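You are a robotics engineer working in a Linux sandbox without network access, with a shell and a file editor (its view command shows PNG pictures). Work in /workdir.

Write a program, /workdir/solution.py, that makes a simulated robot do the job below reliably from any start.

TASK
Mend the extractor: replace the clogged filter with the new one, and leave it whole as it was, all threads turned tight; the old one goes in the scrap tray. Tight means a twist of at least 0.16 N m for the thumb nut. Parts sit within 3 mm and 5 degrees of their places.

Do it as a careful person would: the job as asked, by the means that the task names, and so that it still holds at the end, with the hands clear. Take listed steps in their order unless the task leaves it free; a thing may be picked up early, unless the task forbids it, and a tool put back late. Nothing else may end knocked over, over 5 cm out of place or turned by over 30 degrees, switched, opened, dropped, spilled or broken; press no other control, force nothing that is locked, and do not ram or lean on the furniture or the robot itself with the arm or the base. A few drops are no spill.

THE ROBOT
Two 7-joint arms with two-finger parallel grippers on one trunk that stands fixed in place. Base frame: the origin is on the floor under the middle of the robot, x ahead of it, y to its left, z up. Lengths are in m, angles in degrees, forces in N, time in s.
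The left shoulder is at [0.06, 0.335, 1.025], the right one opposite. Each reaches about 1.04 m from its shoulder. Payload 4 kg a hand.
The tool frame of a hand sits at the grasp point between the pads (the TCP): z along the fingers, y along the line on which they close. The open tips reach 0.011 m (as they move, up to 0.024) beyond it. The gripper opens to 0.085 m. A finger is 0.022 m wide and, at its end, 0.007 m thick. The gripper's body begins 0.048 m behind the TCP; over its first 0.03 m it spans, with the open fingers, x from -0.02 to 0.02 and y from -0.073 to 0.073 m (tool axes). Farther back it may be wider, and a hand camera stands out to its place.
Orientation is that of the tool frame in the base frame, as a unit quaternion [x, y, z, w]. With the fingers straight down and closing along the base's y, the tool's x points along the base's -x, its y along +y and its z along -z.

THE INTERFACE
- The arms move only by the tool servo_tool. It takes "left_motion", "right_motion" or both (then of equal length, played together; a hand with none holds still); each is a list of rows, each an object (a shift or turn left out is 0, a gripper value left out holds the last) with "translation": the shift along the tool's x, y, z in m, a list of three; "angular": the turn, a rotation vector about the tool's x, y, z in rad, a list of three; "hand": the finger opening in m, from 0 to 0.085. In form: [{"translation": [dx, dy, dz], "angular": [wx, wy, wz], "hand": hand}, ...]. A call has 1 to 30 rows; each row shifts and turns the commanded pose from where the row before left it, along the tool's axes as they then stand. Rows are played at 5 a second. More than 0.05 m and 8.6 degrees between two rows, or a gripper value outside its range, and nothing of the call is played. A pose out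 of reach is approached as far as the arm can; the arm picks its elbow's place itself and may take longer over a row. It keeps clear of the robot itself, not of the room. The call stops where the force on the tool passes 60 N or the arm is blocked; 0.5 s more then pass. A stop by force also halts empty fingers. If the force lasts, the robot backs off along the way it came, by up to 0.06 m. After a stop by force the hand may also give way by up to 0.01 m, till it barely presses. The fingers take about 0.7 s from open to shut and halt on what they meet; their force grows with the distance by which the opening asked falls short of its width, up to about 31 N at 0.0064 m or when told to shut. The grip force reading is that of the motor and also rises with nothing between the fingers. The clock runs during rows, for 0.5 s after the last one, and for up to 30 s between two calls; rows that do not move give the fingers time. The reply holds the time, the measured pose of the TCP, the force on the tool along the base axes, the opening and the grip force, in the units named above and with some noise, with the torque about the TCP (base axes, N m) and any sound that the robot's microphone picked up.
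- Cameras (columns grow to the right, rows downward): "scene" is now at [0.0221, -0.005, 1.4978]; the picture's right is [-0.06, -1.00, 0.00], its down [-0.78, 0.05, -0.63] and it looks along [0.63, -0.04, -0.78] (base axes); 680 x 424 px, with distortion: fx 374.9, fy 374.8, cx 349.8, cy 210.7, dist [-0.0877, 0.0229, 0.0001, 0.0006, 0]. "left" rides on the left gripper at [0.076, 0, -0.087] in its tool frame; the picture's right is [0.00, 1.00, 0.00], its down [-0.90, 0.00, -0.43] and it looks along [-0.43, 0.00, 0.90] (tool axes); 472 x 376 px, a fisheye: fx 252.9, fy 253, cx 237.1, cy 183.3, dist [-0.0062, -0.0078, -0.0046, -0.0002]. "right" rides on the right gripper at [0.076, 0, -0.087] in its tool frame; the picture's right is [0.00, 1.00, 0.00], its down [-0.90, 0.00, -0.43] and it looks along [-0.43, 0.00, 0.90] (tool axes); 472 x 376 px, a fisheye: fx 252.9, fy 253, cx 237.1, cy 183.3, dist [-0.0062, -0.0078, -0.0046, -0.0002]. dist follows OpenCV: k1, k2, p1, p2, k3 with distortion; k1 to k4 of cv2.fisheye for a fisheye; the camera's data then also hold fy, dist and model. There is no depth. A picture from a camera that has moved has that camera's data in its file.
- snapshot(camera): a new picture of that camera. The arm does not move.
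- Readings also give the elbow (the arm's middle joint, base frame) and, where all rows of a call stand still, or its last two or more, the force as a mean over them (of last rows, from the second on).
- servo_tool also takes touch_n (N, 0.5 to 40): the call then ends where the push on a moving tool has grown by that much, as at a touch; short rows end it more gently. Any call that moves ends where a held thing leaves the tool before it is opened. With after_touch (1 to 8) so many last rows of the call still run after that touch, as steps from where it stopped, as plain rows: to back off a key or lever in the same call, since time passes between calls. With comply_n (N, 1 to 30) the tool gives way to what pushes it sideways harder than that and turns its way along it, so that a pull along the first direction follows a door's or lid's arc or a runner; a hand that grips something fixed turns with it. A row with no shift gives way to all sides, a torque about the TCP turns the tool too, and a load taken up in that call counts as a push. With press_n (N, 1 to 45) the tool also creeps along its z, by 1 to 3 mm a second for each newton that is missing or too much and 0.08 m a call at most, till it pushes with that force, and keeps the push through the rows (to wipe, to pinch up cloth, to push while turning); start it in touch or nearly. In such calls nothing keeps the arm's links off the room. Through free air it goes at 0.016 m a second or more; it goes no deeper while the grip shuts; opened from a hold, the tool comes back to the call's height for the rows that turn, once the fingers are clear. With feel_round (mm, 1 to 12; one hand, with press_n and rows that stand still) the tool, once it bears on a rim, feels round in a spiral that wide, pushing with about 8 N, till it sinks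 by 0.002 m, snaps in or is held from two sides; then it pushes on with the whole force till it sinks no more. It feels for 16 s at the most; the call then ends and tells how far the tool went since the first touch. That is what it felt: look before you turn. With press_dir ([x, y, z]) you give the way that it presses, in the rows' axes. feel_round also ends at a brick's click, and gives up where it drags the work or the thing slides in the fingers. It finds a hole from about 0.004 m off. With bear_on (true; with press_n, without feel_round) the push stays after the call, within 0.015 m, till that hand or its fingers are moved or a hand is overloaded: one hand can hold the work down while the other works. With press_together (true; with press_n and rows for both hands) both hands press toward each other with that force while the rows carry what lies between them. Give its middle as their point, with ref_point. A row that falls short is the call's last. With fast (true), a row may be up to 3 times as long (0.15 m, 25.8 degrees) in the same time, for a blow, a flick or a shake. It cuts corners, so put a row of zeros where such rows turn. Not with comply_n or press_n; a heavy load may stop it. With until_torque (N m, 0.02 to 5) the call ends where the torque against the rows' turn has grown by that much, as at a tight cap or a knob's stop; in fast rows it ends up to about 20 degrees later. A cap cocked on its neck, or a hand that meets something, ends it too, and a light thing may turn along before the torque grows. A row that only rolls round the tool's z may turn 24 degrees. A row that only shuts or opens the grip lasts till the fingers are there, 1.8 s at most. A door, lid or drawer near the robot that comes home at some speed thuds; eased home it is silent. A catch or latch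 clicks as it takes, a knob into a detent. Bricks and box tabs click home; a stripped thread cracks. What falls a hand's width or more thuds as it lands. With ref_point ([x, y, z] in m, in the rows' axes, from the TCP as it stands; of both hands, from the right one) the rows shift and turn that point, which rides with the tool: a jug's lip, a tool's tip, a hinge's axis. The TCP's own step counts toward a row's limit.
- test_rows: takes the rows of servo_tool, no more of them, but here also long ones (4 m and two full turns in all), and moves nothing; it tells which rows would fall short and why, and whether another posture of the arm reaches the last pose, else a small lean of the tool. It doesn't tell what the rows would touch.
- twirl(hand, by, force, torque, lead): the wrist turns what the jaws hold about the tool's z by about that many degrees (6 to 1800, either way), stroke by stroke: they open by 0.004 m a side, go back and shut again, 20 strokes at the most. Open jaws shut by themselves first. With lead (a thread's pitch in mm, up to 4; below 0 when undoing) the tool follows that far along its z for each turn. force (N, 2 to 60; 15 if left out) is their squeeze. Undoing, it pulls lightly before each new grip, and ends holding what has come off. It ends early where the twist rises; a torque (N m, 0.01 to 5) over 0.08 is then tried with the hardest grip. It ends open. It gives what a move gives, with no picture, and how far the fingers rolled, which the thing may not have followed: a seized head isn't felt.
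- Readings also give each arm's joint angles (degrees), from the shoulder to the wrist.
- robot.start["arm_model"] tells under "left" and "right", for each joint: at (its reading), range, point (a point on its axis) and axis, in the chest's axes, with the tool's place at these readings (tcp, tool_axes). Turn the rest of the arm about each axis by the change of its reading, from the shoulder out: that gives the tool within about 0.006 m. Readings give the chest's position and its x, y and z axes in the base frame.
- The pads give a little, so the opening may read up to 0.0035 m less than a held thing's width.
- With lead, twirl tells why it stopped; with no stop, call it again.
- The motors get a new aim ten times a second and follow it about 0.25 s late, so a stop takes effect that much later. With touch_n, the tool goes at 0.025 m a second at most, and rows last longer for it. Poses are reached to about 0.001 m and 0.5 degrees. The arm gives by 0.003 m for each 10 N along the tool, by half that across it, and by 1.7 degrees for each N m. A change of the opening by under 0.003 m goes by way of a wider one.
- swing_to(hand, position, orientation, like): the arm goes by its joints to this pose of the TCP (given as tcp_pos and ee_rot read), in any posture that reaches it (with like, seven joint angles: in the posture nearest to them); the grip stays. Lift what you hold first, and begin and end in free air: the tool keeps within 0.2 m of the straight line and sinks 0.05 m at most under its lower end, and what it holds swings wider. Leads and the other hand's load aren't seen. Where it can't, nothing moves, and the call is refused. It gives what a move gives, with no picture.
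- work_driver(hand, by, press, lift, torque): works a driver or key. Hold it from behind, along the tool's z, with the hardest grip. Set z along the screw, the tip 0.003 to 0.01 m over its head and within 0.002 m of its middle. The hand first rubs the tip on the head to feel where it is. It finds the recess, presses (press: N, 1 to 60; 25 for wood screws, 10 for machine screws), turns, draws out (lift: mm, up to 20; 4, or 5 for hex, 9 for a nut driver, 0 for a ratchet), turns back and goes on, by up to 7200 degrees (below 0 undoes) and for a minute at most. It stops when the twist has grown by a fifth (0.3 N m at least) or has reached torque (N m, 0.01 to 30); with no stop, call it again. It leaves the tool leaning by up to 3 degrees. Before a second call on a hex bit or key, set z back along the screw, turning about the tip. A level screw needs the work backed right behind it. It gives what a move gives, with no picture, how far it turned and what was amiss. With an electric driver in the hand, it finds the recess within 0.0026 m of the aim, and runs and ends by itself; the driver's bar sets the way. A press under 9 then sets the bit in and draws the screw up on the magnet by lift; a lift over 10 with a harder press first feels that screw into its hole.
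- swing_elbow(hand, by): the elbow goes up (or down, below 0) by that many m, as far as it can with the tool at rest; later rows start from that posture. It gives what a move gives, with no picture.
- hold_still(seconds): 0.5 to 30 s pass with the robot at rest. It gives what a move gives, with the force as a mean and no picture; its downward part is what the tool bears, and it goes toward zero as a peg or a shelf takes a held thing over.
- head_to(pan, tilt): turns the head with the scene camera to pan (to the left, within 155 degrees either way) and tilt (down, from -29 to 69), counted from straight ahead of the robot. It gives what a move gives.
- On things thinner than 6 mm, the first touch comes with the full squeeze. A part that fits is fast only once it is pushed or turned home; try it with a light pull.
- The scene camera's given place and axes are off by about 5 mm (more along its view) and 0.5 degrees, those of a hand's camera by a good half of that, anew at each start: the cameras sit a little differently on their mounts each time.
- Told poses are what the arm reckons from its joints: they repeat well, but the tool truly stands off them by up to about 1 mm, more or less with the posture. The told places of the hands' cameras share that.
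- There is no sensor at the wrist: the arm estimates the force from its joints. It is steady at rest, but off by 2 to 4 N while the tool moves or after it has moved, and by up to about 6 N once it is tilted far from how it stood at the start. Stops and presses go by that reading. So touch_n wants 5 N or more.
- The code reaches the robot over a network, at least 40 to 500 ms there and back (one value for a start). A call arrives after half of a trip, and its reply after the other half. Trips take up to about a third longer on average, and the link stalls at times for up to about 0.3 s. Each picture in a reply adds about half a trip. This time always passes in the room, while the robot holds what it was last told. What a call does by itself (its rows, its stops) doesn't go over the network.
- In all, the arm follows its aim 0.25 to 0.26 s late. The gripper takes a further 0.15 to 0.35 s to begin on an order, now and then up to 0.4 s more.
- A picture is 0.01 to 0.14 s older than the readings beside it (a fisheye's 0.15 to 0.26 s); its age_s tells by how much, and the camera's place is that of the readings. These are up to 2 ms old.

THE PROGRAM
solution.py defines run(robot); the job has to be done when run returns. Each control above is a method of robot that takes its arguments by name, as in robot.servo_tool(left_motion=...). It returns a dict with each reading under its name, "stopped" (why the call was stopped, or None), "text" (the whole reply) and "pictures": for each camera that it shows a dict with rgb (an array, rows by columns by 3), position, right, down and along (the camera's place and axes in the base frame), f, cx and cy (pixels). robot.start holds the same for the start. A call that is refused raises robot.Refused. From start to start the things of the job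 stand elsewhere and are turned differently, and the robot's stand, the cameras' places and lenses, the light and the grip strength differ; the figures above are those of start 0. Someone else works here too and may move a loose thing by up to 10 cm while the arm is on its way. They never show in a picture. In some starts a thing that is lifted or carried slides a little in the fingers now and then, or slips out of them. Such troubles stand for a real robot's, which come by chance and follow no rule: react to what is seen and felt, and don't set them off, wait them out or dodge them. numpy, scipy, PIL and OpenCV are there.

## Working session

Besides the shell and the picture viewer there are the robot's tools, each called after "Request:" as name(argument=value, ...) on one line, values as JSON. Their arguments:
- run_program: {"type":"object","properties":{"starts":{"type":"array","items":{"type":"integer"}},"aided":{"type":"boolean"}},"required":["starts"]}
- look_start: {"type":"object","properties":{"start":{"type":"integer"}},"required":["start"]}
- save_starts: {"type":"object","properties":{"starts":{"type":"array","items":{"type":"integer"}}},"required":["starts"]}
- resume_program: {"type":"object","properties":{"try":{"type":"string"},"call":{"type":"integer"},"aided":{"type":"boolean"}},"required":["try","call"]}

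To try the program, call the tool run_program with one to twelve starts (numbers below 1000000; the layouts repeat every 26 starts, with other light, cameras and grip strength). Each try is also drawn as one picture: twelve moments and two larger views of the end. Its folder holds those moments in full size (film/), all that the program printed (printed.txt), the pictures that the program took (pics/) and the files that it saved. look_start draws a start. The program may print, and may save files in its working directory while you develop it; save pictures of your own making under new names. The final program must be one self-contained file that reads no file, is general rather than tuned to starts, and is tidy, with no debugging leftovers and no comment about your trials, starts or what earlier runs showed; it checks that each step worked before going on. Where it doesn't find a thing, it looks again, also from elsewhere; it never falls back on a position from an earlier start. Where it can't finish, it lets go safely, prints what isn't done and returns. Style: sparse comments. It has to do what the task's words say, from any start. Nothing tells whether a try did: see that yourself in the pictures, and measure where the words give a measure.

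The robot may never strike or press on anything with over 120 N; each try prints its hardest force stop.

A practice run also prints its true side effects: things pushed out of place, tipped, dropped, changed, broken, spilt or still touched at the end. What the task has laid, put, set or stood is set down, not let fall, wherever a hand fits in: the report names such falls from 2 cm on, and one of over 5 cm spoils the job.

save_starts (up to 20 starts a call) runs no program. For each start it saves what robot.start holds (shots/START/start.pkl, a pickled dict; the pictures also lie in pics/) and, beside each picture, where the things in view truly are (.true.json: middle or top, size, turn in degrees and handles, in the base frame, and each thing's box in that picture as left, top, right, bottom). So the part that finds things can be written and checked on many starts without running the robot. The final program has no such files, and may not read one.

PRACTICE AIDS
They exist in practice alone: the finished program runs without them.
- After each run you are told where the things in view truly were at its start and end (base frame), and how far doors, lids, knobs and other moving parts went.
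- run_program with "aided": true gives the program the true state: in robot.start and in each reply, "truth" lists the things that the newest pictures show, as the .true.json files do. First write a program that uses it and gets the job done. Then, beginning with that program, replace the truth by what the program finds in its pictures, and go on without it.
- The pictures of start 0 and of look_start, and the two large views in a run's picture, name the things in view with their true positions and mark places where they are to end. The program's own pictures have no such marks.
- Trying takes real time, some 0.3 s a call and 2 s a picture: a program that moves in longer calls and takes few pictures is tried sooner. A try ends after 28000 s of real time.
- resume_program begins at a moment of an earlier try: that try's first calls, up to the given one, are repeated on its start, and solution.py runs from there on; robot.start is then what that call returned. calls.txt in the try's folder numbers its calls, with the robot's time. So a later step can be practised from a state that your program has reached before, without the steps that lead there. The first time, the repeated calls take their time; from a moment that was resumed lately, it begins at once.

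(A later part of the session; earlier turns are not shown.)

```bash
cd /workdir && cat src/b_arm.py src/z_debug.py
```

```text
# ---------------------------------------------------------------- an arm
# Poses of a hand are those of its fingertips.

TIP = Pose([0, 0, 0.024])
WRIST = 0.3335
REACH = 0.727
WIDE = 0.085
STILL = {}
SHUT = {'hand': 0.0}


class Setback(Exception):
    """A step went wrong; it may be tried again."""


def down(yaw, lean=0.0):
    """Fingers down; a lean tips the wrist away from the camera's side."""
    return rot('z', yaw) @ rot('y', 180 + lean)


def roll(degrees, sink=0.0):
    n = max(1, int(np.ceil(abs(degrees) / 23.5)))
    return [{'angular': [0, 0, float(np.radians(degrees)) / n], 'translation': [0, 0, sink / n]}] * n


def hand_points(gap):
    """Outermost points of the fingers, the gripper's body and its camera."""
    blocks = [(0, 0.011, gap / 2 + 0.007, 0), (0, 0.011, gap / 2 + 0.014, -0.02),
              (0, 0.018, gap / 2 + 0.035, -0.045), (0, 0.02, 0.073, -0.072),
              (0, 0.045, 0.06, -0.105), (0.076, 0.024, 0.024, -0.095)]
    return np.vstack([grid((x - hx, x, x + hx), (-hy, 0, hy), z) for x, hx, hy, z in blocks])


class Arm:
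    def __init__(self, robot, side):
        self.robot, self.side = robot, side
        self.sign = 1 if side == 'left' else -1
        self.work_yaw, self.middle_yaw = 90 * self.sign, 150 * self.sign
        self.shoulder = np.add(robot.start['chest position'], [0.06, 0.335 * self.sign, 0])
        self.load = self.held = self.width = None
        self.cramped = False
        self.note(robot.start)
        self.camera_axes = self.tip.R.T @ View(robot.start['pictures'][side]).camera.R
        self.camera_place = self.tip.inv() @ robot.start['pictures'][side]['position']

    def note(self, reply):
        turn = Rotation.from_quat(reply[self.side + '_ee_rot']).as_matrix()
        self.tip = Pose(reply[self.side + '_tcp_pos'], turn) @ TIP
        self.yaw = self.heading(turn, self.middle_yaw - self.sign * reply[self.side + '_joint angles'][6])
        self.gap = reply[self.side + '_finger_gap']
        return reply['stopped']

    def heading(self, R, about=None):
        """The hand's yaw, counted from the middle of the wrist's range unless told otherwise."""
        about = self.middle_yaw if about is None else about
        return about + wrap(np.degrees(np.arctan2(-R[0, 1], R[1, 1])) - about)

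    def overreach(self, pose):
        return np.linalg.norm(pose @ [0, 0, -WRIST] - self.shoulder) - REACH

    def drawn_in(self, pose, slack=0.0):
        """The pose, brought toward the shoulder if it is out of reach."""
        out = pose @ [0, 0, -WRIST] - self.shoulder
        excess = flat(out) - np.sqrt((REACH + slack) ** 2 - out[2] ** 2)
        return pose.moved(-max(excess, 0) * out * [1, 1, 0] / flat(out))

    def path(self, goals, step):
        poses, a = [self.tip], self.yaw
        for goal in goals:
            start, b = poses[-1], self.heading(goal.R, a)
            if abs(b - a) > 20:
                b = self.heading(goal.R)
            base = rot('z', -a) @ start.R
            swing = to_vec(base.T @ rot('z', -b) @ goal.R)
            turn = abs(b - a) + np.degrees(np.linalg.norm(swing))
            n = int(np.ceil(max(np.linalg.norm(goal.p - start.p) / step, turn / 8, 1)))
            for t in np.arange(1, n + 1) / n:
                R = rot('z', a + t * (b - a)) @ base @ from_vec(t * swing)
                poses.append(self.drawn_in(Pose(start.p + t * (goal.p - start.p), R), 0.007))
            a = b
        return poses + poses[-1:]

    def play(self, rows, **until):
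        """Play rows. Tells whether a stop that was asked for came; any other is a setback."""
        stopped = self.note(self.robot.servo_tool(**{self.side + '_motion': rows}, **until))
        if self.load:
            self.check_load(stopped)
        if stopped and not until:
            raise Setback(f'the {self.side} arm was stopped: {stopped}')
        return bool(stopped)

    def check_load(self, wait):
        if wait:
            self.note(self.robot.hold_still(seconds=0.6))
        if self.gap < 0.5 * self.width:
            part, self.load = self.load, None
            part.pose, part.fell = self.tip @ self.held, True
            raise Setback(f'the {part.name} slipped out of the fingers')

    def go(self, *goals, step=0.035, hand=None, **until):
        poses = self.path(goals, step)
        changes = [TIP @ a.inv() @ b @ TIP.inv() for a, b in zip(poses, poses[1:])]
        rows = [{'translation': c.p.tolist(), 'angular': to_vec(c.R).tolist()} for c in changes]
        if hand is not None:
            rows[0]['hand'] = hand
        for i in range(0, len(rows), 30):
            if self.play(rows[i:i + 30], **until):
                return True
            miss = self.tip.inv() @ poses[min(i + 30, len(rows))]
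            if np.linalg.norm(miss.p) > 0.012 or miss.angle > 7:
                self.cramped = True
                raise Setback(f'the {self.side} arm does not get where it should')
        return False

    def swing(self, goal):
        """Go to a pose by the joints, into the posture that the arm had at first."""
        like = [*self.robot.start[self.side + '_joint angles'][:6], 150 - abs(self.heading(goal.R))]
        self.note(self.robot.swing_to(hand=self.side, position=(goal @ TIP.inv()).p.tolist(), like=like,
                                      orientation=Rotation.from_matrix(goal.R).as_quat().tolist()))
        self.cramped = False

    def settle(self, goal, within=0.0005):
        """Reach a pose closely. Tiny steps are not followed, so each try ends with a dip."""
        for _ in range(3):
            miss = goal.p - self.tip.p
            if flat(miss) < within and abs(miss[2]) < 2 * within and (self.tip.inv() @ goal).angle < 700 * within:
                return
            self.go(goal.moved(0.0025 * UP), goal, step=0.02)
        if np.linalg.norm(goal.p - self.tip.p) > 0.003:
            raise Setback(f'the {self.side} hand does not get where it should')

    def feel_down(self, z, force=6):
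        """Sink to the height z or to a firm touch; tells how far above z the fingertips end."""
        for _ in range(3):
            before = self.tip.p[2]
            goal = self.tip.moved((z - before) * UP)
            touched = self.go(goal, step=0.0025, touch_n=force)
            if not touched or self.tip.p[2] - z < 0.0055 or before - self.tip.p[2] < 0.0015:
                break
        return self.tip.p[2] - z

    def grip(self, width):
        self.play([{'hand': width}])

    def twirl(self, by, **options):
        return self.note(self.robot.twirl(hand=self.side, by=by, force=30, **options))

    def look(self):
        self.play([STILL])
        view = View(self.robot.snapshot(camera=self.side)['pictures'][self.side])
        view.camera.p = self.tip.p + view.camera.R @ self.camera_axes.T @ self.camera_place
        return view


import pickle, sys, traceback
_LOG = open('log.txt', 'w'); _S = {'t': 0, 'n': 0, 'truth': None, 'k': 0}
def _w(*a): print('%6.1f #%d' % (_S['t'], _S['n']), *a, file=_LOG, flush=True)
def _mm(p): return np.round(np.asarray(p) * 1000, 1).tolist()
def _ps(p): return 'None' if p is None else '%s y%.1f t%.1f' % (_mm(p.p), p.yaw, p.tilt)
class _Robot:
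    def __init__(s, r): s.r = r; s.start = r.start; s.Refused = r.Refused
    def __getattr__(s, name):
        def f(**kw):
            _S['n'] += 1
            rep = getattr(s.r, name)(**kw)
            _S['t'] = rep.get('clock', _S['t']); _S['truth'] = rep.get('truth') or _S['truth']
            if name != 'snapshot':
                side = kw.get('hand') or ('left' if 'left_motion' in kw else 'right' if 'right_motion' in kw else None)
                if side:
                    rows = kw.get(side + '_motion', [])
                    if rows != [STILL]:
                        tip = Pose(rep[side + '_tcp_pos'], Rotation.from_quat(rep[side + '_ee_rot']).as_matrix()) @ TIP
                        _w('   ', name[:5], side[0], len(rows), {k: v for k, v in kw.items() if 'motion' not in k and k not in ('hand', 'press_dir')} or '', _mm(tip.p), 'q3,7', rep[side + '_joint angles'][2], rep[side + '_joint angles'][6], 'f', rep[side + '_contact_force'], 'tz', rep[side + '_torque'][2], 'gap', rep[side + '_finger_gap'], (rep['stopped'] or '').replace('the force on the tool changed by as much as was asked', 'touch').split('; the commanded')[0], [(k, v) for k, v in rep.items() if not k.startswith(('left_', 'right_', 'chest', 'head', 'text', 'stopped', 'clock', 'truth', 'pictures', 'left joints', 'right joints', 'stops so'))] or '')
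            return rep
        return f
_NAMES = {'extractor': 'fume extractor', 'guard': 'filter guard'}
_TOP = {'extractor': 0.031, 'guard': -0.008, 'clogged filter': 0.0, 'new filter': 0.0, 'thumb nut': 0.009, 'scrap tray': 0.015}
def _err(part, pose):
    T = [t for t in _S['truth'] or [] if t['name'] == _NAMES.get(part.name, part.name)]
    if not T or pose is None: return ''
    t = min(T, key=lambda t: flat(pose.p - t['centre']))
    return 'ERR %s true yaw %s tilt %s' % (_mm(pose.p - t['centre'] - _TOP[part.name] * UP), t['yaw'], t.get('tilt'))
_fits = []
_fit0 = fit
def fit(*a, **k):
    f = _fit0(*a, **k); _fits.append(f); return f
def _dump(tag, view, **k):
    pickle.dump(dict(n=_S['n'], p=view.camera.p, R=view.camera.R, **k), open('views.pkl', 'ab'))
_sight0 = Job.sight
def _sight(s, view, part, middle, half, *more):
    state = dict(parts=[(None if q.pose is None else (q.pose.p, q.pose.R), q.fell, getattr(q, 'on_stud', None)) for q in s.parts], index=s.parts.index(part), args=(middle, half, *more), open=np.packbits(view.open > 0), truth=_S['truth'])
    del _fits[:]; pose = _sight0(s, view, part, middle, half, *more)
    top = sorted(_fits, key=lambda f: -f.score); mine = [f for f in _fits if pose is not None and np.allclose(f.pose.p, pose.p)]
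    _w('  sight', part.name, _ps(pose), ['%.2f/%.2f' % (f.score, f.seen) for f in mine[:1]], 'others', ['%.2f' % f.score for f in top if pose is None or flat(f.pose.p - pose.p) > 0.002 or abs(wrap(f.pose.yaw - pose.yaw, 180)) > 5][:2], len(_fits), _err(part, pose))
    _dump('sight', view, part=part.name, last=None if part.pose is None else (part.pose.p, part.pose.R), table=s.table, got=None if pose is None else (pose.p, pose.R), **state)
    return pose
Job.sight = _sight
_hold0 = Job.check_hold
def _hold(s, arm, view):
    del _fits[:]; before = arm.tip @ arm.held
    _dump('hold', view, part=arm.load.name, tip=(arm.tip.p, arm.tip.R), held=(arm.held.p, arm.held.R), gap=arm.gap, truth=_S['truth'])
    try: _hold0(s, arm, view)
    finally:
        now = arm.tip @ arm.held
        _w('  hold', arm.load.name, 'change', _mm((now.p - before.p) @ arm.tip.R), np.round(np.degrees(to_vec(now.R @ before.R.T) @ arm.tip.R), 1).tolist(), '%.2f' % max(f.score for f in _fits), len(_fits), _ps(now), _err(arm.load, now))
Job.check_hold = _hold
def _trace(name):
    f0 = getattr(Job, name)
    def f(s, *a, **k):
        _w(name, *[getattr(x, 'name', None) or getattr(x, 'side', None) or (_ps(x) if isinstance(x, Pose) else '') for x in a])
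        try: r = f0(s, *a, **k)
        except Exception as e:
            if not getattr(e, 'told', 0): _w('!!', name, repr(e)); e.told = 1
            raise
        if name == 'calibrate': _w('  camera', _mm(a[0].camera_place), 'table', s.table, 'shift', _mm(s.scene_shift), _ps(s.guard.pose))
        if name in ('tighten', 'nut_rise'): _w('  ->', name, r)
        return r
    setattr(Job, name, f)
for _n in 'survey calibrate feel_level locate pick take_up release set_down fit_onto unscrew tighten nut_rise recover'.split(): _trace(_n)
_run0 = run
def run(robot):
    try: _run0(_Robot(robot))
    except Exception: _w(traceback.format_exc()); raise
```

```bash
cd /workdir && sed -n 1,420p src/c_job.py
```

```text
# ---------------------------------------------------------------- the parts

class Part:
    """half: half length and width; height: of its top face over what it stands on; crown: what
    stands above that face; grips: (turn, width, cost); depth: where the fingertips go."""

    def __init__(self, name, edges, half, height, crown=0.0, grips=(), depth=0.0, looks=None, sunk=None):
        self.name, self.edges, self.half, self.height, self.crown = name, edges, np.array(half), height, crown
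        self.grips, self.depth, self.looks, self.sunk = grips, depth, looks, sunk
        self.pose, self.fell = None, False

    def outline(self):
        x, y = (np.linspace(-h, h, 7) for h in self.half)
        return np.vstack([grid(x, y), grid(x, y, -self.height)])


class Nut(Part):
    def __init__(self, end):
        grips = [(turn, 0.0255, 0) for turn in range(0, 360, 15)]
        super().__init__('thumb nut', nut_edges, (0.013, 0.013), NUT_HEIGHT, 0.0, grips, -0.0145)
        self.seat = np.array([end * STUD, 0, NUT_HEIGHT])
        self.on_stud, self.risen = True, 0.0

    def outline(self):
        return np.vstack([circle(UP, 0.013, ANY, z)[:, :3] for z in (0, -0.013)])


def box_distance(points, pose, half, top, bottom):
    local = pose.inv() @ points
    outside = np.c_[np.abs(local[:, :2]) - half, np.maximum(local[:, 2] - top, bottom - local[:, 2])]
    return np.linalg.norm(np.maximum(outside, 0), axis=1) + np.minimum(outside.max(1), 0)


# ---------------------------------------------------------------- the job

CELL = 0.004
STROKE = 280
NUT_OPEN = 0.038
TIGHT = 0.27
RESTING = [0.02, 0.02, 0.003, 0.003, 0.003, 0.2]
LEANING = [0.02, 0.02, 0.02, 0.2, 0.2, 0.2]


class Job:
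    def __init__(self, robot):
        self.robot = robot
        self.left, self.right = self.arms = Arm(robot, 'left'), Arm(robot, 'right')
        tab = [(0, 0.008, 0), (180, 0.008, 0), (90, 0.04, 8), (270, 0.04, 8)]
        knob = [(turn, 0.0234, 3 * (turn % 180 > 0)) for turn in range(0, 360, 30)]
        self.housing = Part('extractor', housing_edges, (0.084, 0.068), HOUSING_HEIGHT)
        self.guard = Part('guard', guard_edges, (0.083, 0.066), GUARD_THICKNESS, 0.02, knob, 0.0025)
        self.old = Part('clogged filter', old_filter_edges, (0.059, 0.059), 0.012, 0.012, tab, 0.0015,
                        looks_clogged, sunk_filter_edges(-LIGHTER))
        self.new = Part('new filter', new_filter_edges, (0.059, 0.059), 0.012, 0.012, tab, 0.0015,
                        looks_new, sunk_filter_edges(LIGHTER))
        self.tray = Part('scrap tray', tray_edges, (0.095, 0.08), 0.03, looks=looks_red)
        self.nuts = [Nut(-1), Nut(1)]
        self.parts = [self.housing, self.guard, self.old, self.new, self.tray, *self.nuts]
        self.table = self.bench = self.guard_spot = None
        self.scene_shift = np.zeros(3)
        self.level_felt = False
        self.fitted = []

    @property
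    def carry(self):
        return self.table + 0.136

    # -------- moving about

    def rise(self, arm):
        if self.table is not None and arm.tip.p[2] < self.carry - 0.004:
            arm.go(arm.tip.moved((self.carry - arm.tip.p[2]) * UP), step=0.02)

    def travel(self, arm, goal, hand=None):
        """Go to a pose, above everything on the bench, with the other arm out of the way."""
        other = self.right if arm is self.left else self.left
        self.rest(other)
        self.fly(arm, goal, hand)

    def fly(self, arm, goal, hand=None):
        if self.table is None or (flat(goal.p - arm.tip.p) < 0.006 and (arm.tip.inv() @ goal).angle < 6):
            arm.go(goal, hand=hand)
            return
        self.rise(arm)
        over = goal.moved(max(self.carry - goal.p[2], 0) * UP)
        arm.go(*([over, over, goal] if over.p[2] > goal.p[2] else [goal]), hand=hand,
               step=0.025 if arm.load else 0.035)

    def rest(self, arm):
        goal = Pose([0.42, 0.40 * arm.sign, 1.0], down(arm.work_yaw))
        if arm.cramped:
            with suppress(Setback):
                arm.go(arm.tip.moved(max(0.97 - arm.tip.p[2], 0) * UP), step=0.02)
            arm.swing(goal)
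        elif np.linalg.norm(goal.p - arm.tip.p) > 0.02:
            self.fly(arm, goal)

    def clearance(self, pose, gap, part):
        points = pose @ hand_points(gap)
        gaps = [box_distance(points, self.housing.pose, (0.086, 0.013), 0.028, 0).min()]
        for other in self.parts:
            if other is not part and other.pose is not None and self.on_bench(other, 0.01):
                gaps.append(box_distance(points, other.pose, other.half, 0, -other.height).min())
        return min(gaps)

    def awkwardness(self, arm, pose, gap, part, yaw):
        """A cost for a working pose of the hand: reach, wrist range, neighbours, turn from yaw."""
        heading = arm.heading(pose.R)
        lifted = pose.moved((min(self.carry - pose.p[2], 0.02 if part in self.nuts else 0.07)) * UP)
        cost = abs(heading - yaw) / 100 + 100 * (abs(heading - arm.middle_yaw) > 152)
        cost += 100 * (arm.overreach(pose) > 0.003) + 1000 * max(arm.overreach(lifted), 0)
        if pose.p[2] < self.table + 0.04:
            room = self.clearance(pose, gap, part)
            cost += 200 * max(0.012 - room, 0) + 20 * (room < 0.002)
        return cost

    def on_bench(self, part, within=0.004):
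        return abs(part.pose.p[2] - part.height - self.table) < within

    def filter_seat(self):
        return self.housing.pose.moved(-FILTER_SINK * UP)

    # -------- seeing

    def sight(self, view, part, middle, half, expected=False):
        """The pose of a part within half of middle, or None. expected: it was just seen there."""
        if part in self.nuts:
            return self.sight_nut(view, part, middle, max(half))
        cell, step = (0.002, 3) if view.fisheye else (0.003, 4)

        def fits(heights, spread, count):
            starts = [pose for z in heights
                      for pose in search(view, part.edges, middle, half, z, cell, range(0, 180, step), count)]
            return [fit(view, part.edges, start, spread) for start in starts]

        def plausible(f, need):
            if f.seen < 0.3 or (f.pose @ part.outline())[:, 2].min() < self.table - (0.005 if view.fisheye else 0.02):
                return False
            if expected and np.linalg.norm(f.pose.p - part.pose.p) < 0.02:
                return f.score > need - 0.08
            return f.score > need and (part.looks is None or part.looks(view, f.pose))

        def best(fits, need):
            good = [f for f in fits if plausible(f, need)]
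            if not view.fisheye and part in (self.old, self.new) and not part.fell:
                good = [f for f in good if flat(f.pose.p - self.housing.pose.p) > 0.1]
            return max(good, key=lambda f: f.score * f.seen ** 0.3).pose if good else None

        if part.sunk and view.fisheye:
            housing = fit(view, housing_edges, self.housing.pose, RESTING)
            seat = housing.pose.moved(-FILTER_SINK * UP)
            if housing.score > 0.6 and plausible(fit(view, part.sunk, seat, [0.0003] * 3 + [0.001] * 3), 0.55):
                self.update(self.housing, housing.pose)
                return self.filter_seat()
        heights, known = [self.table + part.height], []
        if part is self.guard:
            heights.append(self.table + HOUSING_HEIGHT + GUARD_THICKNESS)
        if part.pose is not None and not part.fell:
            known.append(fit(view, part.edges, part.pose, RESTING))
        need = (0.66 if view.fisheye else 0.6) - 0.2 * (part is self.tray)
        pose = best(known + fits(heights, RESTING, 5), need)
        if pose is None and part.grips:
            pose = best(fits(self.table + np.arange(0.015, 0.11, 0.015), LEANING, 3), need + 0.02)
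        if pose is not None and part.pose is not None and abs(wrap(pose.yaw - part.pose.yaw)) > 90:
            pose = pose @ Pose([0, 0, 0], rot('z', 180))
        return pose

    def sight_nut(self, view, nut, middle, radius):
        other = self.nuts[nut is self.nuts[0]]
        heights = [self.table + NUT_HEIGHT] if nut.fell or not nut.on_stud else []
        heights += [self.table + HOUSING_HEIGHT + z for z in (0.004, 0.022)] if nut.fell else [nut.pose.p[2]]
        found = []
        for pixel, area in orange_spots(view):
            for z in heights:
                top = view.ground(pixel, z - 0.006) + 0.006 * UP
                size = np.sqrt(area) * np.linalg.norm(top - view.camera.p) / view.lens['f']
                if 0.008 < size < 0.034 and flat(top - middle) < radius and flat(top - other.pose.p) > 0.018:
                    found += [fit(view, nut_edges, Pose(top + shift), [0.01, 0.01, 0.0008, 0.005, 0.005, 1e-3])
                              for shift in grid((-0.005, 0, 0.005), (-0.005, 0, 0.005))]
        found = [f for f in found if f.score > 0.62 and f.seen > 0.7]
        return min(found, key=lambda f: flat(f.pose.p - middle) - 0.2 * f.score).pose if found else None

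    def spot(self, arm, part, view=None, expected=True):
        """Look for a part from where the hand is; tells whether it was seen."""
        view = view or arm.look()
        if part not in self.nuts:
            view = view.without_fingers(arm.gap)
        if arm.load:
            view = view.without(arm.tip @ arm.held @ arm.load.outline())
        pose = self.sight(view, part, part.pose.p, (0.16, 0.16), expected)
        if pose is not None:
            self.update(part, pose)
        return pose is not None

    def update(self, part, pose):
        part.pose = pose.level(pose.p[2]) if pose.tilt < 1.2 else pose
        if part is self.guard and any(nut.on_stud for nut in self.nuts):
            self.housing.pose = part.pose.moved(-GUARD_THICKNESS * UP)
            for nut in self.nuts:
                if nut.on_stud:
                    nut.pose = Pose(part.pose @ nut.seat + nut.risen * UP)

    def overview(self, pan=0):
        for arm in self.arms:
            self.rest(arm)
        self.robot.head_to(pan=pan, tilt=50)
        view = View(self.robot.snapshot(camera='scene')['pictures']['scene'])
        view.camera.p += self.scene_shift
        return view

    def viewpoint(self, arm, part):
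        if arm.load:
            R = self.placing(arm, part.pose.level(self.carry), range(0, 360, 90)).R
            back = 0.07 * R[:, 0] if arm.load in self.nuts else [arm.load.half[1] + 0.045, 0, 0]
        else:
            R = down(arm.work_yaw, 10)
            back = (0.01 + 0.3 * max(self.carry - part.pose.p[2] - 0.04, 0)) * R[:, 0]
        return Pose([*(part.pose.p - back)[:2], self.carry], R)

    def locate(self, arm, part):
        """Find a part with the hand's camera: where it last was, where the head sees it, round about."""
        shifts = [(0, 0, 0), None, (-0.08, 0, 0.05), (0, 0.12, 0.05), (0, -0.12, 0.05), (0.06, 0, 0.05)]
        for shift in shifts:
            if shift is None:
                pose = self.sight(self.overview(), part, self.housing.pose.p, (0.3, 0.55))
                if pose is None:
                    continue
                self.update(part, pose)
                shift = (0, 0, 0)
            for _ in range(3):
                before = part.pose.p
                goal = arm.drawn_in(self.viewpoint(arm, part).moved(shift))
                self.travel(arm, goal, None if arm.load else WIDE)
                if not self.spot(arm, part, expected=False):
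                    break
                if flat(part.pose.p - before) < 0.03 and not any(shift):
                    return
                shift = (0, 0, 0)
        raise Setback(f'the {part.name} is not to be seen')

    def check_hold(self, arm, view):
        """Measure how the load now sits in the fingers."""
        part, start = arm.load, arm.tip @ arm.held
        if part in self.nuts:
            spread = [0.002, 0.0005, 0.0005, 0.002, 0.02, 0.001]
        else:
            spread, view = [0.005, 0.001, 0.005, 0.001, 0.15, 0.01], view.without_fingers(arm.gap)
        found = fit(view, part.edges, start, spread, arm.tip.R)
        if found.score < 0.72:
            spread = [0.005, 0.001, 0.005, 0.002, 0.15, 0.01]
            slides = [arm.tip @ Pose([x, 0, z], rot('y', pitch)) @ arm.held for x in (-0.004, 0.004)
                      for z in (0, 0.005) for pitch in (-24, -12, 0, 12, 24)]
            slid = max((fit(view, part.edges, s, spread, arm.tip.R) for s in slides), key=lambda f: f.score)
            found = slid if slid.score > found.score + 0.06 else found
        if found.score < 0.5:
            raise Setback(f'the {part.name} is not seen in the fingers')
        arm.held = arm.tip.inv() @ found.pose

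    # -------- getting ready

    def survey(self):
        for pan in (0, 25, -25):
            view = self.overview(pan)
            for z in (0.82, 0.78, 0.86, 0.74, 0.90):
                starts = search(view, closed_extractor_edges, (0.65, 0), (0.25, 0.4), z, 0.003, range(0, 180, 4))
                found = max((fit(view, closed_extractor_edges, start, [0.01] * 3 + [0.003, 0.003, 0.1])
                             for start in starts), key=lambda f: f.score * f.seen)
                if found.score * found.seen > 0.62:
                    self.update(self.guard, found.pose)
                    self.table = found.pose.p[2] - HOUSING_HEIGHT - GUARD_THICKNESS
                    for part in (self.new, self.tray):
                        part.pose = self.sight(view, part, found.pose.p, (0.3, 0.55)) or part.pose
                    if self.new.pose and self.tray.pose:
                        self.map_bench(view)
                        return True
        raise Setback('the extractor, the new filter and the scrap tray are not all to be seen')

    def map_bench(self, view):
        points, rgb, seen = view.plan(self.housing.pose.p, (0.3, 0.55), self.table, CELL)
        front = self.housing.pose.p + grid(np.linspace(-0.17, -0.11, 7), np.linspace(-0.12, 0.08, 11))
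        front[:, 2] = self.table
        r, g, b = np.moveaxis((cv2.GaussianBlur(rgb, (0, 0), 0.8) + 1) / view.colour(front), -1, 0)
        bare = (r > 0.5) & (np.abs(g / r - 1) < 0.06) & (b < 1.05 * r)
        taped = (r > 0.7) & (g > 0.82 * r) & (b < 0.85 * g)
        free = cv2.medianBlur(np.uint8(seen & (bare | taped)), 3) > 0
        self.bench = points, free

    def calibrate(self, arm):
        """Find where the camera sits on the hand, from two looks at the guard half a turn apart."""
        for _ in range(2):
            before, looks = self.guard.pose.p, []
            for yaw in (arm.work_yaw + 180 * arm.sign, arm.work_yaw):
                self.travel(arm, arm.drawn_in(Pose([*before[:2], self.carry], down(yaw))), WIDE)
                view = arm.look().without_fingers(arm.gap)
                starts = search(view, guard_edges, before, (0.13, 0.13), before[2], 0.002, range(0, 180, 3))
                found = max((fit(view, guard_edges, start, [0.02, 0.02, 0.01, 0.005, 0.005, 0.2])
                             for start in starts), key=lambda f: f.score)
                if found.score < 0.66:
                    self.locate(arm, self.guard)
                    raise Setback('the guard is not where it was')
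                looks.append((arm.tip.R, found.pose))
            (R1, first), (R2, second) = looks
            error = np.linalg.lstsq((R1 - R2)[:, :2], first.p - second.p, rcond=None)[0]
            if np.linalg.norm(error) > 0.014:
                raise Setback('the guard was moved')
            arm.camera_place[:2] -= error
            seen = second.level(second.p[2]).moved(-R2[:, :2] @ error)
            if abs(wrap(seen.yaw - self.guard.pose.yaw)) > 90:
                seen = seen @ Pose([0, 0, 0], rot('z', 180))
            self.update(self.guard, seen)
            if flat(seen.p - before) < 0.04:
                break
        if not self.level_felt:
            self.feel_level(arm, before)
        level = self.table + HOUSING_HEIGHT + GUARD_THICKNESS
        arm.camera_place[2] += seen.p[2] - level
        self.update(self.guard, seen.level(level))
        return True

    def feel_level(self, arm, scene_guard):
        """Touch a nut to learn the true height, and set the head camera's findings right by it."""
        top = min((nut.pose.p for nut in self.nuts), key=lambda p: flat(p - arm.shoulder))
        above = Pose(top + 0.014 * UP, down(arm.work_yaw))
        self.travel(arm, above, 0.0)
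        arm.settle(above)
        if arm.feel_down(top[2] - 0.014, 5) < 0.003:
            raise Setback('no nut is felt where it was seen')
        level = arm.tip.p[2] - NUT_HEIGHT
        self.rise(arm)
        shift = np.r_[self.guard.pose.p[:2], level] - scene_guard
        self.table, self.level_felt = level - HOUSING_HEIGHT - GUARD_THICKNESS, True
        if flat(shift) < 0.03:
            self.scene_shift = shift
        shift = np.r_[self.scene_shift[:2], shift[2]]
        self.new.pose, self.tray.pose = self.new.pose.moved(shift), self.tray.pose.moved(shift)
        self.bench = self.bench[0] + shift, self.bench[1]

    # -------- picking and placing

    def free_spots(self, arm, part, barred=()):
        """Poses on the bench within the arm's reach and with room for a part, the best first."""
        points, bare = self.bench
        near = self.housing.pose.p + [-0.1, 0.1 * arm.sign, 0]
        edge = int(np.median([np.argmax(column) for column in bare.T if column.any()]))
        taken = np.zeros_like(bare)
        others = [(other.pose, other.half) for other in self.parts if other is not part and other.pose]
        if self.guard_spot and part is not self.guard:
            others.append((self.guard_spot, self.guard.half))
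        for pose, half in others + [(pose, np.array([0.02, 0.02])) for pose in barred]:
            taken |= (box_distance(points.reshape(-1, 3), pose, half, 1, -1) < 0).reshape(bare.shape)

        def room(mask, half):
            kernel = np.ones(2 * np.rint(half[::-1] / CELL).astype(int) + 1)
            inside = cv2.erode(np.uint8(mask), kernel, borderValue=0)
            return cv2.distanceTransform(inside, cv2.DIST_L2, 3) * CELL

        if part in self.nuts:
            gap = room(bare & ~taken, part.half)
            cost = 10 * np.maximum(0.035 - gap, 0)
        else:
            beyond = np.indices(bare.shape)[0] <= edge + 1
            gap = room((bare | beyond) & ~taken, part.half)
            overhang = part.half[1] - (points[..., 0] - points[edge, 0, 0])
            cost = 10 * np.maximum(0.025 - gap, 0) + 5 * np.maximum(overhang, 0) + 9 * (overhang > 0.04)
        cost = cost + np.linalg.norm(points[..., :2] - near[:2], axis=-1) + 9 * (gap < 0.011)
        cost += 9 * (np.linalg.norm(points[..., :2] - arm.shoulder[:2], axis=-1) > REACH - 0.03)
        points, cost = points[::2, ::2].reshape(-1, 3), cost[::2, ::2].ravel()
        for i in np.argsort(cost)[:min((cost < 9).sum(), 600)]:
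            yield Pose([*points[i, :2], self.table + part.height], rot('z', 90))

    def placing(self, arm, target, turns, yaw=None):
        """The handiest pose of the hand that puts its load at target, turned by one of turns."""
        poses = [target @ Pose([0, 0, 0], rot('z', turn)) @ arm.held.inv() for turn in turns]
        yaw = arm.work_yaw if yaw is None else yaw
        return min(poses, key=lambda pose: self.awkwardness(arm, pose, arm.width + 0.02, arm.load, yaw))

    def turns(self, part):
        return range(0, 360, 15 if part in self.nuts else 180)

    def grasp(self, arm, part, bound_for):
        """The handiest grasp, and its width, among those with which the hand reaches bound_for."""
        options = []
        for turn, width, cost in part.grips:
            for lean in ((0, 12, 24) if part in self.nuts else range(8, 34, 3)):
                inner = Pose((part.depth + 0.011 * np.sin(np.radians(lean))) * UP, down(turn, lean))
                pose = part.pose @ inner
                total = cost + lean / 20 + self.awkwardness(arm, pose, width + 0.02, part, arm.work_yaw)
                if bound_for:
                    ends = [bound_for @ Pose([0, 0, 0], rot('z', t)) @ inner for t in (0, 180)]
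                    total += 0.3 * min(self.awkwardness(arm, end, 0.0, part, arm.work_yaw) for end in ends)
                options.append((total, pose, width))
        _, pose, width = min(options, key=lambda option: option[0])
        if arm.overreach(pose) > 0.006:
            raise Setback(f'the {part.name} is out of reach')
        return pose, width

    def pick(self, arm, part, bound_for=None):
        """Take up a part that has just been located."""
        for _ in range(3):
            grasp, width = self.grasp(arm, part, bound_for)
            lift = (part.crown - part.depth + 0.008) * part.pose.R[:, 2]
            before = part.pose.p
            self.travel(arm, grasp.moved(lift), width + 0.022)
            if not self.spot(arm, part):
                raise Setback(f'the {part.name} is no longer there')
            if np.linalg.norm(part.pose.p - before) < 0.005:
                break
        grasp, width = self.grasp(arm, part, bound_for)
        self.travel(arm, grasp.moved(lift))
        arm.settle(grasp.moved(lift))
        if part.pose.tilt > 3:
            arm.go(grasp, step=0.0025, touch_n=7)
        elif arm.feel_down(grasp.p[2], 7) > 0.004:
            raise Setback(f'the fingers do not get down beside the {part.name}')
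        arm.grip(0.0)
        if abs(arm.gap - width) > 0.003:
            arm.grip(width + 0.02)
            raise Setback(f'the fingers did not close on the {part.name}')
```

```bash
cd /workdir && sed -n 420,900p src/c_job.py
```

```text
            raise Setback(f'the fingers did not close on the {part.name}')
        if not self.take_up(arm, part):
            raise Setback(f'the {part.name} is stuck')

    def take_up(self, arm, part):
        """Lift what the fingers have closed on; if it holds fast, leave it."""
        arm.load, arm.width, arm.held = part, arm.gap, arm.tip.inv() @ part.pose
        part.fell, start = False, arm.tip
        height, force = (0.012, 7) if part in self.nuts else (0.03, 12)
        if arm.go(start.moved(height * UP), step=0.004, touch_n=force):
            arm.feel_down(start.p[2])
            self.release(arm)
            return False
        self.rise(arm)
        self.check_hold(arm, arm.look())
        return True

    def release(self, arm):
        part, arm.load = arm.load, None
        part.pose = arm.tip @ arm.held
        arm.grip(arm.width + 0.013)

    def set_down(self, arm, target, turns):
        """Set the load down gently; tells whether it met its support at the right height."""
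        part = arm.load
        self.travel(arm, self.placing(arm, target, turns).moved(0.035 * UP))
        self.check_hold(arm, arm.look())
        goal = self.placing(arm, target, turns, arm.yaw)
        arm.go(goal.moved(0.02 * UP), step=0.02)
        if arm.feel_down(goal.p[2] - 0.004) > 0.008:
            return False
        self.release(arm)
        self.update(part, part.pose.level(target.p[2]))
        self.rise(arm)
        return True

    def put_aside(self, arm):
        part, barred = arm.load, []
        for _ in range(3):
            for spot in self.free_spots(arm, part, barred):
                pose = self.placing(arm, spot, self.turns(part))
                if self.awkwardness(arm, pose, arm.width + 0.02, part, arm.heading(pose.R)) < 1.5:
                    break
            else:
                break
            if self.set_down(arm, spot, self.turns(part)):
                return
            barred.append(spot)
        raise Setback(f'there is no free place for the {part.name}')

    def fit_onto(self, arm, base, place, drop, yaw=None):
        """Bring the load to its place on base, from drop above it, and let go once it is down."""
        part = arm.load

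        def goal():
            target = base.pose.level(base.pose.p[2]) @ Pose(place)
            return self.placing(arm, target, self.turns(part), yaw)

        for _ in range(3):
            self.locate(arm, base)
            if arm.overreach(goal().moved(drop * UP)) > 0.007:
                raise Setback(f'the {part.name} is held too awkwardly')
            self.travel(arm, goal().moved((drop + 0.004) * UP))
            for _ in range(3):
                before, view = goal(), arm.look()
                self.check_hold(arm, view)
                if part is not self.guard:
                    self.spot(arm, base, view)
                self.travel(arm, goal().moved((drop + 0.002) * UP))
                arm.settle(goal().moved(drop * UP))
                if np.linalg.norm(goal().p - before.p) < 0.001:
                    break
            z = goal().p[2]
            arm.feel_down(z - 0.003)
            if arm.tip.p[2] > z + 0.0025:
                arm.play([STILL] * 10, press_n=8, feel_round=3, press_dir=(-UP @ arm.tip.R).tolist())
            if arm.tip.p[2] < z + 0.0025:
                self.release(arm)
                self.fitted.append(part)
                self.rise(arm)
                return
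            self.rise(arm)
            self.check_hold(arm, arm.look())
        raise Setback(f'the {part.name} does not go into its place')

    # -------- the nuts

    def nut_arm(self, nut):
        stud = self.guard.pose @ nut.seat if nut.on_stud else self.housing.pose @ nut.seat
        return min(self.arms, key=lambda arm: flat(stud - arm.shoulder))

    def round_nut(self, arm, nut, yaw, look):
        """Set the open fingers round a nut on its stud, upright and at this yaw."""
        if arm.gap < NUT_OPEN - 0.004:
            arm.grip(NUT_OPEN)
        if abs(arm.yaw - yaw) > 10:
            arm.play(roll(arm.yaw - yaw) + [STILL])
        if look and not self.spot(arm, nut):
            raise Setback('the thumb nut is not seen on its stud')
        arm.settle(Pose(nut.pose.p + (nut.depth + 0.0015) * UP, down(yaw)), 0.0008)

    def reach_nut(self, arm, nut):
        self.locate(arm, self.guard)
        yaw = arm.work_yaw if nut.pose.p[1] * arm.sign > self.guard.pose.p[1] * arm.sign else 3 * arm.work_yaw
        for _ in range(3):
            before = nut.pose.p
            above = Pose(before + 0.006 * UP, down(yaw))
            if arm.overreach(above) > 0.008:
                raise Setback('the thumb nut is out of reach')
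            self.travel(arm, above, NUT_OPEN)
            if not self.spot(arm, nut):
                raise Setback('the thumb nut is not seen on its stud')
            if flat(nut.pose.p - before) < 0.004:
                break
        arm.settle(Pose(nut.pose.p + 0.004 * UP, down(yaw)), 0.0015)
        if arm.feel_down(nut.pose.p[2] + nut.depth + 0.0015, 7) > 0.004:
            raise Setback('the fingers do not get down beside the thumb nut')

    def follow_thread(self, nut, degrees):
        low = (self.guard.pose @ nut.seat)[2]
        nut.risen = np.clip(nut.pose.p[2] - low - PITCH * degrees / 360, 0, THREAD)
        nut.pose = Pose([*nut.pose.p[:2], low + nut.risen])

    def unscrew(self, arm, nut):
        self.reach_nut(arm, nut)
        yaw = arm.middle_yaw - STROKE / 2
        for stroke in range(int(np.ceil(360 * THREAD / PITCH / STROKE))):
            self.round_nut(arm, nut, yaw, stroke % 3 == 0)
            arm.play([SHUT] + roll(-STROKE, -PITCH * STROKE / 360) + [{'hand': NUT_OPEN}] + roll(STROKE))
            self.follow_thread(nut, -STROKE)
        for _ in range(4):
            self.round_nut(arm, nut, arm.middle_yaw - 90, True)
            arm.twirl(-720, lead=-1000 * PITCH)
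            if abs(arm.gap - 0.0255) < 0.002:
                nut.on_stud = False
                nut.pose = arm.tip @ Pose((nut.depth + 0.0015) * UP, down(0))
                if self.take_up(arm, nut):
                    return
                nut.on_stud = True
            arm.grip(NUT_OPEN)
        raise Setback('the thumb nut does not come off')

    def tighten(self, arm, nut):
        self.reach_nut(arm, nut)
        yaw, turned = arm.middle_yaw + STROKE / 2, 0.0
        for stroke in range(14):
            self.round_nut(arm, nut, yaw, stroke % 3 == 0)
            sink = PITCH * STROKE / 360 + 0.001 * (stroke == 0)
            firm = arm.play([SHUT] + roll(STROKE, sink), until_torque=0.15)
            by = yaw - arm.yaw
            turned += by
            self.follow_thread(nut, by)
            if firm:
                self.round_nut(arm, nut, arm.middle_yaw + 60, True)
                stopped = arm.twirl(360, torque=TIGHT, lead=1000 * PITCH)
                arm.grip(NUT_OPEN)
                if stopped and 'torque' in stopped:
                    return turned
        raise Setback('the thumb nut does not come tight')

    def nut_rise(self, arm, nut):
        """How far a nut stands above its seat, by touch."""
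        top = self.guard.pose @ nut.seat
        above = Pose([*nut.pose.p[:2], top[2] + THREAD + 0.006], down(arm.yaw))
        arm.go(above, step=0.01)
        arm.grip(0.0)
        arm.feel_down(top[2] - 0.004, 5)
        rise = arm.tip.p[2] - top[2]
        self.rise(arm)
        return rise

    # -------- the steps; each tells whether its aim is seen to be reached

    def take_nut_off(self, nut):
        arm = self.nut_arm(nut)
        if self.guard_spot is None:
            self.guard_spot = next(self.free_spots(self.right, self.guard), None)
        if nut.on_stud:
            self.unscrew(arm, nut)
        else:
            self.locate(arm, nut)
            if self.on_bench(nut, 0.008):
                return True
            self.pick(arm, nut)
        self.put_aside(arm)
        return False

    def take_guard_off(self):
        arm = self.right
        self.locate(arm, self.guard)
        if self.on_bench(self.guard) and self.guard.pose.tilt < 3:
            self.guard_spot = None
            return True
        self.pick(arm, self.guard)
        self.put_aside(arm)
        return False

    def scrap_old_filter(self):
        arm = self.left
        if self.old.pose is None or flat(self.old.pose.p - self.housing.pose.p) < 0.1:
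            self.locate(arm, self.housing)
            self.old.pose = self.filter_seat()
        self.locate(arm, self.old)
        if flat(self.old.pose.p - self.housing.pose.p) > 0.1:
            self.locate(arm, self.tray)
            corners = self.tray.pose.inv() @ self.old.pose @ self.old.outline()
            if (np.abs(corners[:, :2]) < self.tray.half).all() and corners[:, 2].max() < -0.006:
                return True
        self.pick(arm, self.old)
        self.locate(arm, self.tray)
        floor = self.tray.pose.level(self.table + self.tray.height - TRAY_DEPTH + self.old.height)
        inward = floor.R[:, 0] * np.sign(floor.R[:, 0] @ (arm.shoulder - floor.p))
        if not self.set_down(arm, floor.moved(0.012 * inward), range(0, 360, 90)):
            raise Setback('the clogged filter does not get down into the tray')
        return False

    def fit_new_filter(self):
        arm = self.right
        if self.new in self.fitted:
            self.fitted.remove(self.new)
            self.locate(arm, self.housing)
            self.new.pose = self.filter_seat()
            self.locate(arm, self.new)
            if np.linalg.norm(self.new.pose.p - self.filter_seat().p) < 0.003 and self.new.pose.tilt < 2:
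                return True
        self.locate(arm, self.new)
        self.pick(arm, self.new, self.filter_seat())
        self.fit_onto(arm, self.housing, -FILTER_SINK * UP, FILTER_SINK + self.new.height + 0.006)
        return False

    def fit_guard(self):
        arm = self.right
        self.locate(arm, self.guard)
        seat = self.housing.pose.moved(GUARD_THICKNESS * UP)
        miss = seat.inv() @ self.guard.pose
        if flat(miss.p) < 0.008 and abs(miss.p[2]) < 0.0025 and miss.tilt < 1.2 and abs(wrap(miss.yaw, 180)) < 4:
            self.guard.pose = self.guard.pose @ Pose([0, 0, 0], rot('z', miss.yaw - wrap(miss.yaw, 180)))
            self.housing.pose = self.guard.pose.moved(-GUARD_THICKNESS * UP)
            return True
        self.pick(arm, self.guard, seat)
        self.fit_onto(arm, self.housing, GUARD_THICKNESS * UP, 0.023)
        return False

    def fit_nut(self, nut):
        arm = self.nut_arm(nut)
        if not nut.on_stud:
            self.locate(arm, nut)
            self.pick(arm, nut)
            inward = self.guard.pose.p - self.guard.pose @ nut.seat
            yaw = arm.heading(down(np.degrees(np.arctan2(-inward[1], -inward[0]))))
            self.fit_onto(arm, self.guard, nut.seat + THREAD * UP, 0.011, yaw)
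            nut.on_stud, nut.risen = True, THREAD
        self.tighten(arm, nut)
        if self.nut_rise(arm, nut) < 0.002:
            return True
        self.unscrew(arm, nut)
        raise Setback('the thumb nut came tight before it was down')

    # -------- the whole

    def recover(self):
        """Empty the hands without letting anything fall, and lift them."""
        for arm in self.arms:
            for _ in range(3):
                try:
                    if not arm.load and arm.gap < NUT_OPEN - 0.005:
                        arm.grip(min(arm.gap + 0.014, NUT_OPEN))
                    if arm.cramped:
                        self.rest(arm)
                    if arm.load:
                        arm.grip(0.0)
                        self.put_aside(arm)
                    self.rise(arm)
                    break
                except (Setback, self.robot.Refused) as trouble:
                    print(f'While clearing the {arm.side} hand: {trouble}')

    def persist(self, aim, step, *arguments):
        for _ in range(8):
            try:
                if step(*arguments):
                    print(f'Done: {aim}.')
                    return True
            except (Setback, self.robot.Refused) as trouble:
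                print(f'Trying to {aim}: {trouble}')
                self.recover()
        return False

    def steps(self):
        yield 'find the parts', self.survey
        first = min(self.arms, key=lambda arm: min(flat(nut.pose.p - arm.shoulder) for nut in self.nuts))
        for arm in sorted(self.arms, key=lambda arm: arm is not first):
            yield f'calibrate the {arm.side} camera', self.calibrate, arm
        self.nuts.sort(key=lambda nut: -nut.pose.p[1])
        for side, nut in zip(('left', 'right'), self.nuts):
            yield f'take off the {side} thumb nut', self.take_nut_off, nut
        yield 'take off the guard', self.take_guard_off
        yield 'put the clogged filter in the scrap tray', self.scrap_old_filter
        yield 'fit the new filter', self.fit_new_filter
        yield 'fit the guard', self.fit_guard
        for side, nut in zip(('right', 'left'), self.nuts[::-1]):
            yield f'fit and tighten the {side} thumb nut', self.fit_nut, nut


def run(robot):
    job = Job(robot)
    for aim, *step in job.steps():
        if not job.persist(aim, *step):
            print(f'Not done: could not {aim}; the later steps are left undone too.')
            break
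    job.recover()
    for arm in job.arms:
        job.persist(f'clear the {arm.side} hand', lambda: job.rest(arm) or True)
```

```bash
cd /workdir && ls runs | tail -20 && cat dev/rp.py dev/t1.py && grep -v '  servo\|  hold_' runs/013_start3/log.txt | cut -c1-190 | sed -n 1,400p | awk '/scrap|clogged|new filter|extractor/ || p {p=1; print}' | sed -n 1,5p; grep -n 'new filter' runs/013_start3/log.txt | head -5
```

```text
003_start0
004_start0
005_start0
006_start0
007_start0
008_start0
009_start0
010_start1
010_start2
010_start3
010_start4
011_start0
012_start0
012_start16
012_start3
013_start0
013_start16
013_start22
013_start3
import sys,pickle,glob,os; sys.path[:0]=['dev']
import sol
from sol import *
from t1 import draw,mont,fmt
from top import load
def records(run):
    d=glob.glob(f'runs/{run}')[0]
    snaps=[int(l.split()[0]) for l in open(d+'/calls.txt') if l.strip().endswith('snapshot')]
    pics=[f for f in sorted(glob.glob(d+'/pics/*.png')) if not os.path.basename(f).startswith('000')]
    m=dict(zip(snaps,pics)); out=[]
    with open(d+'/views.pkl','rb') as f:
        while True:
            try: r=pickle.load(f)
            except EOFError: break
            r['file']=m[max(k for k in m if k<=r['n'])]; out.append(r)
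    return out
def view(r,gap=None):
    v=View(load(r['file'])); v.camera=Pose(r['p'],r['R'])
    if 'open' in r: v.open=np.float32(np.unpackbits(r['open']).reshape(v.open.shape))
    elif gap: v=v.without_fingers(gap)
    return v
def get(run,n,k=0): return [r for r in records(run) if r['n']==n][k]
def crop(v,model,pose,sc=4,h=45):
    im=draw(v,model,pose,sc); c=(v.project(pose.p)*sc).astype(int); h*=sc
    im=cv2.copyMakeBorder(im,h,h,h,h,0); return im[c[1]:c[1]+2*h,c[0]:c[0]+2*h]
class Fake:
    Refused=RuntimeError
    start=pickle.load(open('shots/0/start.pkl','rb'))
NAMES = {'extractor': 'fume extractor', 'guard': 'filter guard'}
TOP = {'extractor': 0.031, 'guard': -0.008, 'clogged filter': 0.0, 'new filter': 0.0, 'thumb nut': 0.009, 'scrap tray': 0.015}
def true(r,name=None,near=None):
    name=name or r['part']
    T=[t for t in r.get('truth') or [] if t['name']==NAMES.get(name,name)]
    if not T: return None
    t=min(T,key=lambda t:0 if near is None else flat(near-t['centre']))
    return Pose(t['centre']+TOP[name]*UP,rot('z',t['yaw']+90*(name=='scrap tray')))
def job(r):
    j=Job(Fake); j.table=r['table']
    for q,(pose,fell,on) in zip(j.parts,r['parts']):
        q.pose=pose and Pose(*pose); q.fell=fell
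        if on is not None: q.on_stud=on
    return j,j.parts[r['index']]
import sys, json, time, glob; sys.path[:0]=['src','dev']
from a_vision import *
from top import load
def V(f,gap=None):
    v=View(load(f))
    if gap is not None: v=v.without_fingers(gap)
    return v
def draw(v,model,pose,sc=2):
    im=cv2.resize(v.rgb[:,:,::-1].astype('u1'),None,fx=sc,fy=sc,interpolation=cv2.INTER_CUBIC)
    m=cv2.resize(v.open,None,fx=sc,fy=sc,interpolation=cv2.INTER_NEAREST)==0; im[m,0]=im[m,0]//2+60
    for u in v.project(pose@model(pose.inv()@v.camera.p)[:,:3]): cv2.circle(im,tuple(np.rint((u+0.5)*sc-0.5).astype(int)),1,(0,255,0),-1)
    return im
def mont(ims,cols,out='dev/m.png'):
    ims=list(ims)
    h=max(i.shape[0] for i in ims); w=max(i.shape[1] for i in ims)
    ims=[cv2.copyMakeBorder(i,0,h-i.shape[0],0,w-i.shape[1],0) for i in ims]
    while len(ims)%cols: ims.append(ims[0]*0)
    cv2.imwrite(out,np.vstack([np.hstack(ims[i:i+cols]) for i in range(0,len(ims),cols)]))
def fmt(f): return '%s yaw %.2f tilt %.2f score %.2f seen %.2f'%(np.round(f.pose.p*1000,1).tolist(),f.pose.yaw,f.pose.tilt,f.score,f.seen)
FREE=[.02,.02,.005,.01,.01,.2]
if __name__=='__main__':
    R='runs/%03d_start0/pics/%s.png'
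    C=[(3,'013_right',.085,guard_edges,.822),(3,'016_right',.085,guard_edges,.822),(3,'021_right',.085,guard_edges,.822),(7,'148_right',.045,guard_edges,.822),(7,'152_right',.045,guard_edges,.822),(4,'014_right',.045,guard_edges,.822),(7,'170_right',.045,guard_edges,.744),
    (7,'175_right',.085,housing_edges,.818),(7,'179_right',.085,housing_edges,.818),(8,'216_right',.085,housing_edges,.818),(8,'203_left',.008,housing_edges,.818),
    (3,'003_right',.085,filter_edges,.752),(3,'008_right',.085,filter_edges,.752),(8,'212_left',.03,filter_edges,.756),(8,'212_left',.03,tray_edges,.77)]
    ims=[]
    for r,n,g,m,z in C:
        v=V(R%(r,n),g); t=time.time()
        mid=v.ground([237,190],z)
        fs=[fit(v,m,p,FREE) for p in search(v,m,mid,(.12,.12),z,.002,range(0,180,3))]
        f=max(fs,key=lambda f:f.score*f.seen**.3)
        print(r,n,m.__name__,fmt(f),[round(x.score,2) for x in fs],'%.1fs'%(time.time()-t))
        ims.append(draw(v,m,f.pose))
    mont(ims[:4]+ims[5:7],2); mont(ims[7:12]+ims[13:14],2,'dev/m2.png')
   7.8 #4   sight new filter [620.5, -213.2, 747.5] y24.0 t0.0 ['0.98/1.00'] others ['0.78', '0.71'] 5 ERR [9.5, -7.2, -4.5] true yaw 24.0 tilt 0
   7.8 #4   sight scrap tray [659.0, 177.2, 765.3] y7.8 t0.0 ['0.79/1.00'] others ['0.63', '0.47'] 5 
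   7.8 #4 calibrate right
  24.9 #10 feel_level right 
  32.4 #14   camera [80.5, -0.5, -116.4] table 0.7404000960288086 shift [-5.2, 7.6, 2.8] [698.4, -5.3, 822.4] y89.9 t0.0
4:   7.8 #4   sight new filter [620.5, -213.2, 747.5] y24.0 t0.0 ['0.98/1.00'] others ['0.78', '0.71'] 5 ERR [9.5, -7.2, -4.5] true yaw 24.0 tilt 0
166: 457.1 #176 locate right new filter
169: 464.4 #180   sight new filter [611.4, -205.4, 752.0] y24.1 t0.0 ['0.88/1.00'] others ['1.00', '0.61'] 8 ERR [0.4, 0.6, 0.0] true yaw 24.0 tilt 0
170: 464.4 #180 pick right new filter [697.5, -5.1, 804.5] y89.7 t0.0
172: 469.6 #183   sight new filter [611.3, -206.3, 752.3] y23.9 t0.0 ['0.68/0.77'] others ['0.96', '0.58'] 8 ERR [0.3, -0.3, 0.3] true yaw 24.0 tilt 0
```

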